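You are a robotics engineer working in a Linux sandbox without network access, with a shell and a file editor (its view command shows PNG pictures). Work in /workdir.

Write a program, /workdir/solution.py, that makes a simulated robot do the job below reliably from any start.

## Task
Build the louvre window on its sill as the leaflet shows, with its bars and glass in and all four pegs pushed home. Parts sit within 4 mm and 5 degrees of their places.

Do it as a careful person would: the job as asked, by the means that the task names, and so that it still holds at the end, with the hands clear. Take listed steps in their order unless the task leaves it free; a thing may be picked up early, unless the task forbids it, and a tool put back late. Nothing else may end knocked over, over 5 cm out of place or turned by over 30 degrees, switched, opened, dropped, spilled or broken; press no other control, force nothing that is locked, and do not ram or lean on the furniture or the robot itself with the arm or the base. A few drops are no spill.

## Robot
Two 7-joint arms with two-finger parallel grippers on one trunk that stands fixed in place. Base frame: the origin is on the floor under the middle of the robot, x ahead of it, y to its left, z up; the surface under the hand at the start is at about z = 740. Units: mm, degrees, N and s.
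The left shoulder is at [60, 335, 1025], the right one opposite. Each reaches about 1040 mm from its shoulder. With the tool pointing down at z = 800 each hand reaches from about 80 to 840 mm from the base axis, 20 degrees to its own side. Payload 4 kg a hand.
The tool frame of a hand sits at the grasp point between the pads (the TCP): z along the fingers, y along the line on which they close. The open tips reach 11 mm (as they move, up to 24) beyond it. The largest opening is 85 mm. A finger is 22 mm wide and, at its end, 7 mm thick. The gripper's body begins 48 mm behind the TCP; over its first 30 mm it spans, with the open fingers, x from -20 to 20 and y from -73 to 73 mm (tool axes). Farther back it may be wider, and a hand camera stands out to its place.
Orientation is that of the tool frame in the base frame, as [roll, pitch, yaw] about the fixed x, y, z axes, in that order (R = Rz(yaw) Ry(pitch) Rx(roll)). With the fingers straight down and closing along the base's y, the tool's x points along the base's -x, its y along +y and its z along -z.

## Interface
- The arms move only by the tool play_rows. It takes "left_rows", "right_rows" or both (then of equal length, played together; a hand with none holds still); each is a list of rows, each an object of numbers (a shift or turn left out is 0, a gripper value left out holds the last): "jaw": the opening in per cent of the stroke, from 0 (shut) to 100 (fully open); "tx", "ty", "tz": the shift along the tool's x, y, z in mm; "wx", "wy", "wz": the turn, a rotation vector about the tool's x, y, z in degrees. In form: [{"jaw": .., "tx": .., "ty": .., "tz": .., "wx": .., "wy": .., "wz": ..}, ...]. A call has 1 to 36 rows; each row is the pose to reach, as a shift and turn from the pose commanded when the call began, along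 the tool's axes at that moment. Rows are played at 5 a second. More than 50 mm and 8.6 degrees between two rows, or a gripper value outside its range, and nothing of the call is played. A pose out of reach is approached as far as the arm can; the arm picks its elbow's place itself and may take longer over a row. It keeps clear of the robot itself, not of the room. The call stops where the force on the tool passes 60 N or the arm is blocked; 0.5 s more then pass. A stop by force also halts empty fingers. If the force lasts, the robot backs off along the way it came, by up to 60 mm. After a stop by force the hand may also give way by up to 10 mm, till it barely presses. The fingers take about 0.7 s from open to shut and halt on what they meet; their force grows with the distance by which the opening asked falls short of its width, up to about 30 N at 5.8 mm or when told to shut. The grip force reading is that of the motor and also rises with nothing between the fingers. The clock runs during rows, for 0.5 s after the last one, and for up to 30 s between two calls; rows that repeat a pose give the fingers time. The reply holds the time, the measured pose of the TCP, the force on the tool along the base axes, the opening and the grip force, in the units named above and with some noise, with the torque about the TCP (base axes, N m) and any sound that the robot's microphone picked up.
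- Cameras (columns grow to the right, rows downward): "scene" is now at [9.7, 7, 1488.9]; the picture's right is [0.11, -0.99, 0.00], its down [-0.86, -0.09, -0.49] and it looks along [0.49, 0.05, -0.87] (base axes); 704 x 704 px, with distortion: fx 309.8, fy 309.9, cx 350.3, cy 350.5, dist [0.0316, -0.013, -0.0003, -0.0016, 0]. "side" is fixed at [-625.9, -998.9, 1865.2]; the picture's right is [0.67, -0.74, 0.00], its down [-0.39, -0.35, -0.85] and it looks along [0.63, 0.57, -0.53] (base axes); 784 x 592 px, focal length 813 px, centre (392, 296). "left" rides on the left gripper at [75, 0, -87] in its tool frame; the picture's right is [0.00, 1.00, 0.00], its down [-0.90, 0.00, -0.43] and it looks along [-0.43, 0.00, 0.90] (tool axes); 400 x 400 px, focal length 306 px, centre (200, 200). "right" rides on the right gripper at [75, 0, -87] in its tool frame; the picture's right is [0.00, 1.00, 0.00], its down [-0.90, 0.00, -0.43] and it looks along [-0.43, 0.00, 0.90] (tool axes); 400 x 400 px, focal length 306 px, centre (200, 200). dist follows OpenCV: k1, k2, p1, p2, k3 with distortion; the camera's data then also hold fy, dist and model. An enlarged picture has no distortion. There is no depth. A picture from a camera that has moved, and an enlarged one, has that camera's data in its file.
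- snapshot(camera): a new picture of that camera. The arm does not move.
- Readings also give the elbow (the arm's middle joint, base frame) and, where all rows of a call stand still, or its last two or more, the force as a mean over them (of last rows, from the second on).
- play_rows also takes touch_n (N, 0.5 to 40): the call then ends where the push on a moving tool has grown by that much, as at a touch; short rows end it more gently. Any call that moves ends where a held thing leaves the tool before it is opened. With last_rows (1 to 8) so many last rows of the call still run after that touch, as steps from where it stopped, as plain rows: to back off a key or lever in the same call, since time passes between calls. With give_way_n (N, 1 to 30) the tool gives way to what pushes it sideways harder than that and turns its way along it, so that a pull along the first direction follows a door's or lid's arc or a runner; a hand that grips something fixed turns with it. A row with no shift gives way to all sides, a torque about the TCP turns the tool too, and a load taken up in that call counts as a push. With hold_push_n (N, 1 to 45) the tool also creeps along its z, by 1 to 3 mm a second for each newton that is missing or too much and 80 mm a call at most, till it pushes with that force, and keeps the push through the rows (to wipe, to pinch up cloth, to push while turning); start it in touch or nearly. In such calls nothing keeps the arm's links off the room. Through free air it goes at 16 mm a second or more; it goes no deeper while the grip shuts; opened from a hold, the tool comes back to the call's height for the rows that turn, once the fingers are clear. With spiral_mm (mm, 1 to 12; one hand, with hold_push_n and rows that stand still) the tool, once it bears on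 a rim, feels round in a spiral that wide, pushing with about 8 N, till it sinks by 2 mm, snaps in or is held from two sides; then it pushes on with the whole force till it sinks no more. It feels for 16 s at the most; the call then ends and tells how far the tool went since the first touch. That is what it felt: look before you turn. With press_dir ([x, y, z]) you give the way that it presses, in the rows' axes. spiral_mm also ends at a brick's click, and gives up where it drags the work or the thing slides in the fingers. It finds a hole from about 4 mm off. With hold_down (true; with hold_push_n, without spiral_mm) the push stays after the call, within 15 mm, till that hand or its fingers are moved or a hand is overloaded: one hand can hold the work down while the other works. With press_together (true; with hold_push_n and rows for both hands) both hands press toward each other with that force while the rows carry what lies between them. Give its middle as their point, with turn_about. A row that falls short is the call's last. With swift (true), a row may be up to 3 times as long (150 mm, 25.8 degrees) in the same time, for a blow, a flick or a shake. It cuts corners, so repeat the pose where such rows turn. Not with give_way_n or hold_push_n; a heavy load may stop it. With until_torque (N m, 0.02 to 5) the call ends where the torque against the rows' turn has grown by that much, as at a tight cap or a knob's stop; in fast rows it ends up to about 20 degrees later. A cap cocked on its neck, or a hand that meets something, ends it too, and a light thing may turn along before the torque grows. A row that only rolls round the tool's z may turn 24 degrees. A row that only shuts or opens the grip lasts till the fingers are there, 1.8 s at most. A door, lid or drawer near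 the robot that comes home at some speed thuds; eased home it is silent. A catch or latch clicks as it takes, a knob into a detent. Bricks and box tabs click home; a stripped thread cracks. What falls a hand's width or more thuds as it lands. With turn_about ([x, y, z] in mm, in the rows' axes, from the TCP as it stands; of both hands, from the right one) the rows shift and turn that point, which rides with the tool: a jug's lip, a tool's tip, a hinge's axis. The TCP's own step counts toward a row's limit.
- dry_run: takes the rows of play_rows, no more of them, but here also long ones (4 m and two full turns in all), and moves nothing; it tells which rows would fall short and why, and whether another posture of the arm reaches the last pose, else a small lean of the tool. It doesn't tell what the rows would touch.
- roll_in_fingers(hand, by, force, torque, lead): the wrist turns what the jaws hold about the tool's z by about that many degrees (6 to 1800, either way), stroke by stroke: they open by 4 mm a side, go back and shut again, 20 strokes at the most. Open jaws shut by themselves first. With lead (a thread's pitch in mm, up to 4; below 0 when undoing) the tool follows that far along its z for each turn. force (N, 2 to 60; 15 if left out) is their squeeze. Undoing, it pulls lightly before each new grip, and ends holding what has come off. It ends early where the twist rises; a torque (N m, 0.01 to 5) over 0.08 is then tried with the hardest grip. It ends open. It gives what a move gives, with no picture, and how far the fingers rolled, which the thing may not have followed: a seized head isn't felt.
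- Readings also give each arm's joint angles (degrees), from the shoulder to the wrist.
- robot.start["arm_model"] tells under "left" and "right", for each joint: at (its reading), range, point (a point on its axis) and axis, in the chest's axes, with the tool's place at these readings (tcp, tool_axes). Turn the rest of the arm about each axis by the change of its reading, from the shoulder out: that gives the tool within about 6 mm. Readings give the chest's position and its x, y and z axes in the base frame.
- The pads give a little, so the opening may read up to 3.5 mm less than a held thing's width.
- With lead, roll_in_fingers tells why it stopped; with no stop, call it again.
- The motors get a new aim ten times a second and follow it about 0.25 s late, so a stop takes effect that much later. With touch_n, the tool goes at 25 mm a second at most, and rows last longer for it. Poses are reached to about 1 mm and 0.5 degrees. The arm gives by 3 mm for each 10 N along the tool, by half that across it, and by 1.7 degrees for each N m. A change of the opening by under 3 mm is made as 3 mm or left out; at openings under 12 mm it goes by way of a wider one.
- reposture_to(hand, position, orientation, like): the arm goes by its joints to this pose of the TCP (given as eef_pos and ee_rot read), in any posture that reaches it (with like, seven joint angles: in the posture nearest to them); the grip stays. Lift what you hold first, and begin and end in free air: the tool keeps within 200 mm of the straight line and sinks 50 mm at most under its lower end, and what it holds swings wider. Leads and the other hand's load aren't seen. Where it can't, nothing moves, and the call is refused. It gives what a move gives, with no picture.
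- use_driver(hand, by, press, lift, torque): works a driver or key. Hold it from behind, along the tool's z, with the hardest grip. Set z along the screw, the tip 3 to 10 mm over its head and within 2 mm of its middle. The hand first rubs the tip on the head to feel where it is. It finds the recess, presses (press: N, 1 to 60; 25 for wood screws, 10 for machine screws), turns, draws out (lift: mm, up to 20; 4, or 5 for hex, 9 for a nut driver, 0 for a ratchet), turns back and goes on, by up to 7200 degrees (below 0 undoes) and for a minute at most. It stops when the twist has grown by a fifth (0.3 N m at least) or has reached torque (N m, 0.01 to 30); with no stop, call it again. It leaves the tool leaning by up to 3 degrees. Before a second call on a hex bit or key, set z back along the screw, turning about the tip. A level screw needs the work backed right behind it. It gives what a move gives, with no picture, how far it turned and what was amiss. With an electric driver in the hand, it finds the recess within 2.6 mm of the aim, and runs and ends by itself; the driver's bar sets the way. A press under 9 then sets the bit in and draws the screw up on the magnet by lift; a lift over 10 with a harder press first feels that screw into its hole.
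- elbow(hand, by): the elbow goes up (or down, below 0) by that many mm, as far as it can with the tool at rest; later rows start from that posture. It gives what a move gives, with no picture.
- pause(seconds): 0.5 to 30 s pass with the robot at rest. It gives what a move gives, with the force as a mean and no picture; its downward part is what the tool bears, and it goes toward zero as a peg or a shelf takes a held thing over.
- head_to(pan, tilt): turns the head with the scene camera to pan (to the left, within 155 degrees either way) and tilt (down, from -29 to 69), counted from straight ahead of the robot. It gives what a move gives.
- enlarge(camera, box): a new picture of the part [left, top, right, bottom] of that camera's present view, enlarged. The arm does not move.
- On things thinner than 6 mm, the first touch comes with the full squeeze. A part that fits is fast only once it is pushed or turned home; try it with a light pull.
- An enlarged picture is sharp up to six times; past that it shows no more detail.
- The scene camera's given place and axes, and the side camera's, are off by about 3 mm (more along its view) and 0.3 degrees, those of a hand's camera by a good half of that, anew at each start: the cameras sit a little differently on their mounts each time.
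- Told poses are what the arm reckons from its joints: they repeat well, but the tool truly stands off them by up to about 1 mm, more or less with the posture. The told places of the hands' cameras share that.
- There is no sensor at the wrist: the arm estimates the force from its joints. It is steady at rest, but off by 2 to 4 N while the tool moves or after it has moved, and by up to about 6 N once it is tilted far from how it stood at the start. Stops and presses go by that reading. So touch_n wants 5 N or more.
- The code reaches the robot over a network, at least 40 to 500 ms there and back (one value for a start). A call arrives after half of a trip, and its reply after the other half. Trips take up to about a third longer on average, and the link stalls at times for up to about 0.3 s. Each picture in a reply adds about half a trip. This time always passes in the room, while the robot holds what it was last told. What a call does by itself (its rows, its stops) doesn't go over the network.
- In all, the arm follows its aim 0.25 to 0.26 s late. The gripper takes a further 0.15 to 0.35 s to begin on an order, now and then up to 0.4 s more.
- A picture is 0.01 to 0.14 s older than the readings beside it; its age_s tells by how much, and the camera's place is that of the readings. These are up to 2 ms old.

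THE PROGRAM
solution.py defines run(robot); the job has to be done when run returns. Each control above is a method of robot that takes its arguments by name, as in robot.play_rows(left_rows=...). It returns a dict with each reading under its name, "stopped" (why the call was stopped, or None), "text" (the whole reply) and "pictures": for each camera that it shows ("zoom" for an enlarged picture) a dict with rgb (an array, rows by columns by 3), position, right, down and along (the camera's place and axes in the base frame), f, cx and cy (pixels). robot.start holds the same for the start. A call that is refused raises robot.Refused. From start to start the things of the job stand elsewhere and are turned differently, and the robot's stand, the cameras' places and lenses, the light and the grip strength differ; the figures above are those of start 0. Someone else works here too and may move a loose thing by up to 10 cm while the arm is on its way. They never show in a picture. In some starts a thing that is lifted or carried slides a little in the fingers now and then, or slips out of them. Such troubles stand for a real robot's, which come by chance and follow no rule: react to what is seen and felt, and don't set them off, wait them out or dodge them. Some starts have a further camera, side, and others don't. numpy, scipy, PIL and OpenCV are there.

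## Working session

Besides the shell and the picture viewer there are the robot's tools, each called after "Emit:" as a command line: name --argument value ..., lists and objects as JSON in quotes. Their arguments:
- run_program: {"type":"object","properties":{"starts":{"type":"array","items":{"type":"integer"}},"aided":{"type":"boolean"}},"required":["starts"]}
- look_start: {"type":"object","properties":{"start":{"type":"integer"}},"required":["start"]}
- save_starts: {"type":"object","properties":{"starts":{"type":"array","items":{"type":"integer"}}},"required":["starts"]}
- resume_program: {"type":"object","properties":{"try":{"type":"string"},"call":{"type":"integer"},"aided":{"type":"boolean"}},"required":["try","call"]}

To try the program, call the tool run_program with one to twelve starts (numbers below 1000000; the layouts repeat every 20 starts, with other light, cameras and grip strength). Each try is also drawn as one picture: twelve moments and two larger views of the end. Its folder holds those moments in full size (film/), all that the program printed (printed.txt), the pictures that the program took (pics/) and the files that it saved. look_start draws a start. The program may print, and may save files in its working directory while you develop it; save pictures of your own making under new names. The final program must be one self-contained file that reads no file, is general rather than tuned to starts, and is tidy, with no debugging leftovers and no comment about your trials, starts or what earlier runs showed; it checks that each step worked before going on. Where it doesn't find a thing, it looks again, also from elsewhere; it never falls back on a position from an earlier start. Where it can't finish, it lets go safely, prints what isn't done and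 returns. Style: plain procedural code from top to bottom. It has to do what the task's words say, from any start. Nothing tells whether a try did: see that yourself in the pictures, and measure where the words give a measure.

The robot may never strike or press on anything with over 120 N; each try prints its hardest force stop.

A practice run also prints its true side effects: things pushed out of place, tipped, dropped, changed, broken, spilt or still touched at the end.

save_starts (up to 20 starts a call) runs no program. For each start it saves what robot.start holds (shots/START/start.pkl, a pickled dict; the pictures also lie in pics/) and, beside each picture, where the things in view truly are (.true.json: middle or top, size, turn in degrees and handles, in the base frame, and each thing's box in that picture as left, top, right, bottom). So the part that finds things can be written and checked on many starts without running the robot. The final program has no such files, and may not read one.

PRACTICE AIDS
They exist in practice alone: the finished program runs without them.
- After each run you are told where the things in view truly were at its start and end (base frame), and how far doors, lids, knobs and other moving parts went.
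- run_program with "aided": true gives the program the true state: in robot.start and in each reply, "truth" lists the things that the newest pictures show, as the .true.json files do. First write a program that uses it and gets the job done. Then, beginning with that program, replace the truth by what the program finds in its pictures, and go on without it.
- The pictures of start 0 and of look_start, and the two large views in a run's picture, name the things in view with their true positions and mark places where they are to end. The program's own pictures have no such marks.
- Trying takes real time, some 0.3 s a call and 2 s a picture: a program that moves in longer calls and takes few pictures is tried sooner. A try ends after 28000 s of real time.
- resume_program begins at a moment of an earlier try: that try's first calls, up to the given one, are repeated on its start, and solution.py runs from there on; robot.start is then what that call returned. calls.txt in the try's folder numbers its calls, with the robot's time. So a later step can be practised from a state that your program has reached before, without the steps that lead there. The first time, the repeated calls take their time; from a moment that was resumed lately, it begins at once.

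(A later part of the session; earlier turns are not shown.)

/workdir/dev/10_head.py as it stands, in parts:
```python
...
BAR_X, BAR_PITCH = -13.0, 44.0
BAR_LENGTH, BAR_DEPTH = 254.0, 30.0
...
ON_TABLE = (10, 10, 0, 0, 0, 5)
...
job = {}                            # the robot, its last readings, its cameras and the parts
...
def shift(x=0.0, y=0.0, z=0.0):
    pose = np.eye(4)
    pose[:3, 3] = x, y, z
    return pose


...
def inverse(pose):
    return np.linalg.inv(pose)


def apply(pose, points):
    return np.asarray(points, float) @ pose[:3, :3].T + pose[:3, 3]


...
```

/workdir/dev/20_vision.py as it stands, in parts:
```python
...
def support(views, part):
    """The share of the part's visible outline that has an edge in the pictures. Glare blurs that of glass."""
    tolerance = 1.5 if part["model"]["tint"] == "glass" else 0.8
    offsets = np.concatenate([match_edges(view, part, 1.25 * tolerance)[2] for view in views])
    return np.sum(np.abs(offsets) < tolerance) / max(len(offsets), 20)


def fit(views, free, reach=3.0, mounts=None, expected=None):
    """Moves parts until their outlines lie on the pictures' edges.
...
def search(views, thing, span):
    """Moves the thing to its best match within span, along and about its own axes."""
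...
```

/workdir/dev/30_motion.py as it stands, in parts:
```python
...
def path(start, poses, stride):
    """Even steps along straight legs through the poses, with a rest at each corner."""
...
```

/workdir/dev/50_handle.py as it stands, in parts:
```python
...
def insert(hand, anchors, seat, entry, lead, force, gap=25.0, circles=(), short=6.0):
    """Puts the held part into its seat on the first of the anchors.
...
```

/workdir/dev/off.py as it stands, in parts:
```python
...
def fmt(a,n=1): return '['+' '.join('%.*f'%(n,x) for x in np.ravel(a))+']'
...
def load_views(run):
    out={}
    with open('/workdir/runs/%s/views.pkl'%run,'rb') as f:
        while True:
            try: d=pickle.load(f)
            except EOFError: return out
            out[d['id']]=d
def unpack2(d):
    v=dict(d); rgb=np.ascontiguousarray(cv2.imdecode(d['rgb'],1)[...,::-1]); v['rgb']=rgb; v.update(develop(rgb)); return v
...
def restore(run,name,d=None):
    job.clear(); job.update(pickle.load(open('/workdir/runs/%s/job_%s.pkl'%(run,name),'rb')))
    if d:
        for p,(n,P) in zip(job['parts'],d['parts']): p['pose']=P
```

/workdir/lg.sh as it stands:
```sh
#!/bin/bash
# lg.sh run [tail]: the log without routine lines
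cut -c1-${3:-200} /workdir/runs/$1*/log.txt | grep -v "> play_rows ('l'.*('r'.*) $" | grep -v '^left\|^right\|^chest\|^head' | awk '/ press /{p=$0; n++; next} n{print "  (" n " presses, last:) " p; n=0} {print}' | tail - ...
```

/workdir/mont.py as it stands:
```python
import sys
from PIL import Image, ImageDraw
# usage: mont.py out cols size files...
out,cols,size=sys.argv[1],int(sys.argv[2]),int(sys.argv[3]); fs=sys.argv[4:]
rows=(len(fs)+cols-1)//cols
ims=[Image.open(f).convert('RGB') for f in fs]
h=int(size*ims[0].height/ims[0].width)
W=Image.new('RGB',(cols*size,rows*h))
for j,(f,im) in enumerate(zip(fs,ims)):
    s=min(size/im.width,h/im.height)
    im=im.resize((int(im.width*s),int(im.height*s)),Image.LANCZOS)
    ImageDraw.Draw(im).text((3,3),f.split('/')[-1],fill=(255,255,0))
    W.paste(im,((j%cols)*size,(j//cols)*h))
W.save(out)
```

Emit:
run_program --starts '[23,25,27,28]'

```text
start 23: the program ran to its end; ended at 599 s after 333 calls; force stops 0; side effects: vent head is still touched; picture: runs/023_start23/film.png
truly, at the start (base frame, mm): window sill middle [591.0, 38.0, 760.0], turned -87.0 degrees; left jamb middle [511.0, 289.0, 885.0], turned -81.0 degrees; right jamb middle [627.0, 320.0, 885.0], turned -81.0 degrees; burglar bar middle [436.0, -212.0, 875.0], turned -90.0 degrees; burglar bar middle [479.0, -207.0, 875.0], turned -90.0 degrees; burglar bar middle [520.0, -212.0, 875.0], turned -90.0 degrees; burglar bar middle [563.0, -207.0, 875.0], turned -90.0 degrees; burglar bar middle [604.0, -212.0, 875.0], turned -90.0 degrees; glass blade middle [559.0, 524.0, 788.0], turned -1.0 degrees; glass blade middle [558.0, 488.0, 788.0], turned -1.0 degrees; glass blade middle [557.0, 452.0, 788.0], turned -1.0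 degrees; head rail middle [372.0, 63.0, 756.0], turned -87.0 degrees; frame peg middle [464.0, -300.0, 763.0], turned -70.0 degrees; frame peg middle [476.0, -330.0, 763.0], turned -70.0 degrees; frame peg middle [487.0, -360.0, 763.0], turned -70.0 degrees; frame peg middle [498.0, -390.0, 763.0], turned -70.0 degrees
truly, at the end (base frame, mm): window sill middle [592.0, 34.0, 760.0], turned -86.0 degrees; left jamb middle [551.0, 169.0, 887.0], turned -86.0 degrees; right jamb middle [567.0, -97.0, 885.0], turned -86.0 degrees; burglar bar middle [574.0, 125.0, 877.0], turned -77.0 degrees; burglar bar middle [576.0, 80.0, 877.0], turned -80.0 degrees; burglar bar middle [579.0, 33.0, 877.0], turned -79.0 degrees; burglar bar middle [583.0, -10.0, 877.0], turned -81.0 degrees; burglar bar middle [582.0, -52.0, 877.0], turned -77.0 degrees; glass blade middle [547.0, 37.0, 952.0], turned -87.0 degrees; glass blade middle [547.0, 34.0, 886.0], turned -87.0 degrees; glass blade middle [547.0, 32.0, 820.0], turned -86.0 degrees; head rail middle [561.0, 43.0, 1023.0], turned -86.0 degrees; frame peg middle [465.0, -300.0, 763.0], turned -70.0 degrees; frame peg middle [476.0, -330.0, 763.0], turned -71.0 degrees; frame peg middle [556.0, -108.0, 765.0], turned -87.0 degrees; frame peg middle [538.0, 169.0, 766.0], turned -87.0 degrees
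Not done: the left arm did not get where it was sent

start 25: the program ran to its end; ended at 1074 s after 501 calls; force stops 0; side effects: none; picture: runs/023_start25/film.png
truly, at the start (base frame, mm): window sill middle [527.0, 60.0, 760.0], turned -91.0 degrees; left jamb middle [446.0, 320.0, 885.0], turned -88.0 degrees; right jamb middle [566.0, 337.0, 885.0], turned -88.0 degrees; burglar bar middle [465.0, -203.0, 875.0], turned -97.0 degrees; burglar bar middle [508.0, -202.0, 875.0], turned -97.0 degrees; burglar bar middle [549.0, -212.0, 875.0], turned -97.0 degrees; burglar bar middle [592.0, -212.0, 875.0], turned -97.0 degrees; burglar bar middle [632.0, -222.0, 875.0], turned -97.0 degrees; glass blade middle [566.0, 496.0, 788.0], turned -5.0 degrees; glass blade middle [563.0, 460.0, 788.0], turned -5.0 degrees; glass blade middle [560.0, 424.0, 788.0], turned -5.0 degrees; head rail middle [373.0, 46.0, 756.0], turned -90.0 degrees; frame peg middle [644.0, -307.0, 763.0], turned -106.0 degrees; frame peg middle [636.0, -337.0, 763.0], turned -106.0 degrees; frame peg middle [627.0, -368.0, 763.0], turned -106.0 degrees; frame peg middle [618.0, -399.0, 763.0], turned -106.0 degrees
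truly, at the end (base frame, mm): window sill middle [528.0, 60.0, 760.0], turned -90.0 degrees; left jamb middle [495.0, 193.0, 885.0], turned -90.0 degrees; right jamb middle [494.0, -72.0, 885.0], turned -90.0 degrees; burglar bar middle [515.0, 148.0, 877.0], turned -76.0 degrees; burglar bar middle [515.0, 105.0, 877.0], turned -79.0 degrees; burglar bar middle [515.0, 60.0, 877.0], turned -80.0 degrees; burglar bar middle [515.0, 16.0, 877.0], turned -81.0 degrees; burglar bar middle [515.0, -28.0, 877.0], turned -81.0 degrees; glass blade middle [482.0, 60.0, 951.0], turned -90.0 degrees; glass blade middle [482.0, 60.0, 885.0], turned -90.0 degrees; glass blade middle [482.0, 60.0, 819.0], turned -90.0 degrees; head rail middle [496.0, 61.0, 1006.0], turned -90.0 degrees; frame peg middle [484.0, -78.0, 1004.0], turned -91.0 degrees; frame peg middle [483.0, 200.0, 1005.0], turned -90.0 degrees; frame peg middle [482.0, -78.0, 765.0], turned -90.0 degrees; frame peg middle [483.0, 199.0, 765.0], turned -92.0 degrees
not home bar 5
astray right head peg the peg is not in its place
The window is built.

start 27: the program ran to its end; ended at 412 s after 208 calls; force stops 0; side effects: vent jamb left is still touched; picture: runs/023_start27/film.png
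truly, at the start (base frame, mm): window sill middle [584.0, 49.0, 760.0], turned -91.0 degrees; left jamb middle [468.0, 301.0, 885.0], turned -84.0 degrees; right jamb middle [586.0, 327.0, 885.0], turned -84.0 degrees; burglar bar middle [375.0, -209.0, 875.0], turned -86.0 degrees; burglar bar middle [418.0, -201.0, 875.0], turned -86.0 degrees; burglar bar middle [459.0, -203.0, 875.0], turned -86.0 degrees; burglar bar middle [501.0, -195.0, 875.0], turned -86.0 degrees; burglar bar middle [543.0, -197.0, 875.0], turned -86.0 degrees; glass blade middle [624.0, 503.0, 788.0], turned 21.0 degrees; glass blade middle [636.0, 470.0, 788.0], turned 21.0 degrees; glass blade middle [649.0, 436.0, 788.0], turned 21.0 degrees; head rail middle [366.0, 47.0, 756.0], turned -92.0 degrees; frame peg middle [421.0, -314.0, 763.0], turned -61.0 degrees; frame peg middle [437.0, -342.0, 763.0], turned -61.0 degrees; frame peg middle [452.0, -370.0, 763.0], turned -61.0 degrees; frame peg middle [468.0, -397.0, 763.0], turned -61.0 degrees
truly, at the end (base frame, mm): window sill middle [564.0, 33.0, 760.0], turned -88.0 degrees; left jamb middle [527.0, 164.0, 885.0], turned -88.0 degrees; right jamb middle [536.0, -101.0, 885.0], turned -88.0 degrees; burglar bar middle [551.0, 119.0, 877.0], turned -79.0 degrees; burglar bar middle [553.0, 78.0, 877.0], turned -79.0 degrees; burglar bar middle [555.0, 31.0, 877.0], turned -79.0 degrees; burglar bar middle [556.0, -14.0, 877.0], turned -79.0 degrees; burglar bar middle [558.0, -58.0, 877.0], turned -79.0 degrees; glass blade middle [624.0, 503.0, 788.0], turned 21.0 degrees; glass blade middle [636.0, 470.0, 788.0], turned 21.0 degrees; glass blade middle [649.0, 436.0, 788.0], turned 21.0 degrees; head rail middle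 [366.0, 47.0, 756.0], turned -92.0 degrees; frame peg middle [436.0, -341.0, 763.0], turned -61.0 degrees; frame peg middle [452.0, -369.0, 763.0], turned -63.0 degrees; frame peg middle [475.0, 170.0, 764.0], turned -87.0 degrees; jamb block middle [528.0, 314.0, 760.0], turned -84.0 degrees
Not done: the right arm did not get where it was sent

start 28: the program ran to its end; ended at 771 s after 384 calls; force stops 0; side effects: vent head is still touched; picture: runs/023_start28/film.png
truly, at the start (base frame, mm): window sill middle [574.0, 56.0, 760.0], turned -80.0 degrees; left jamb middle [534.0, 307.0, 885.0], turned -90.0 degrees; right jamb middle [654.0, 320.0, 885.0], turned -90.0 degrees; burglar bar middle [446.0, -201.0, 875.0], turned -96.0 degrees; burglar bar middle [489.0, -201.0, 875.0], turned -96.0 degrees; burglar bar middle [530.0, -210.0, 875.0], turned -96.0 degrees; burglar bar middle [573.0, -210.0, 875.0], turned -96.0 degrees; burglar bar middle [613.0, -220.0, 875.0], turned -96.0 degrees; glass blade middle [530.0, 483.0, 788.0], turned 8.0 degrees; glass blade middle [535.0, 447.0, 788.0], turned 8.0 degrees; glass blade middle [540.0, 412.0, 788.0], turned 8.0 degrees; head rail middle [388.0, 100.0, 756.0], turned -97.0 degrees; frame peg middle [628.0, -304.0, 763.0], turned -110.0 degrees; frame peg middle [617.0, -334.0, 763.0], turned -110.0 degrees; frame peg middle [606.0, -364.0, 763.0], turned -110.0 degrees; frame peg middle [595.0, -394.0, 763.0], turned -110.0 degrees
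truly, at the end (base frame, mm): window sill middle [576.0, 57.0, 760.0], turned -80.0 degrees; left jamb middle [519.0, 182.0, 885.0], turned -80.0 degrees; right jamb middle [565.0, -79.0, 885.0], turned -80.0 degrees; burglar bar middle [548.0, 141.0, 877.0], turned -71.0 degrees; burglar bar middle [558.0, 102.0, 877.0], turned -71.0 degrees; burglar bar middle [565.0, 58.0, 877.0], turned -62.0 degrees; burglar bar middle [570.0, 12.0, 877.0], turned -77.0 degrees; burglar bar middle [578.0, -32.0, 877.0], turned -79.0 degrees; glass blade middle [530.0, 49.0, 951.0], turned -80.0 degrees; glass blade middle [530.0, 49.0, 885.0], turned -80.0 degrees; glass blade middle [531.0, 48.0, 819.0], turned -80.0 degrees; head rail middle [544.0, 51.0, 1040.0], turned -80.0 degrees; frame peg middle [628.0, -306.0, 763.0], turned -111.0 degrees; frame peg middle [616.0, -336.0, 763.0], turned -113.0 degrees; frame peg middle [555.0, -88.0, 765.0], turned -80.0 degrees; frame peg middle [507.0, 186.0, 765.0], turned -79.0 degrees
Not done: the head rail does not go in
```

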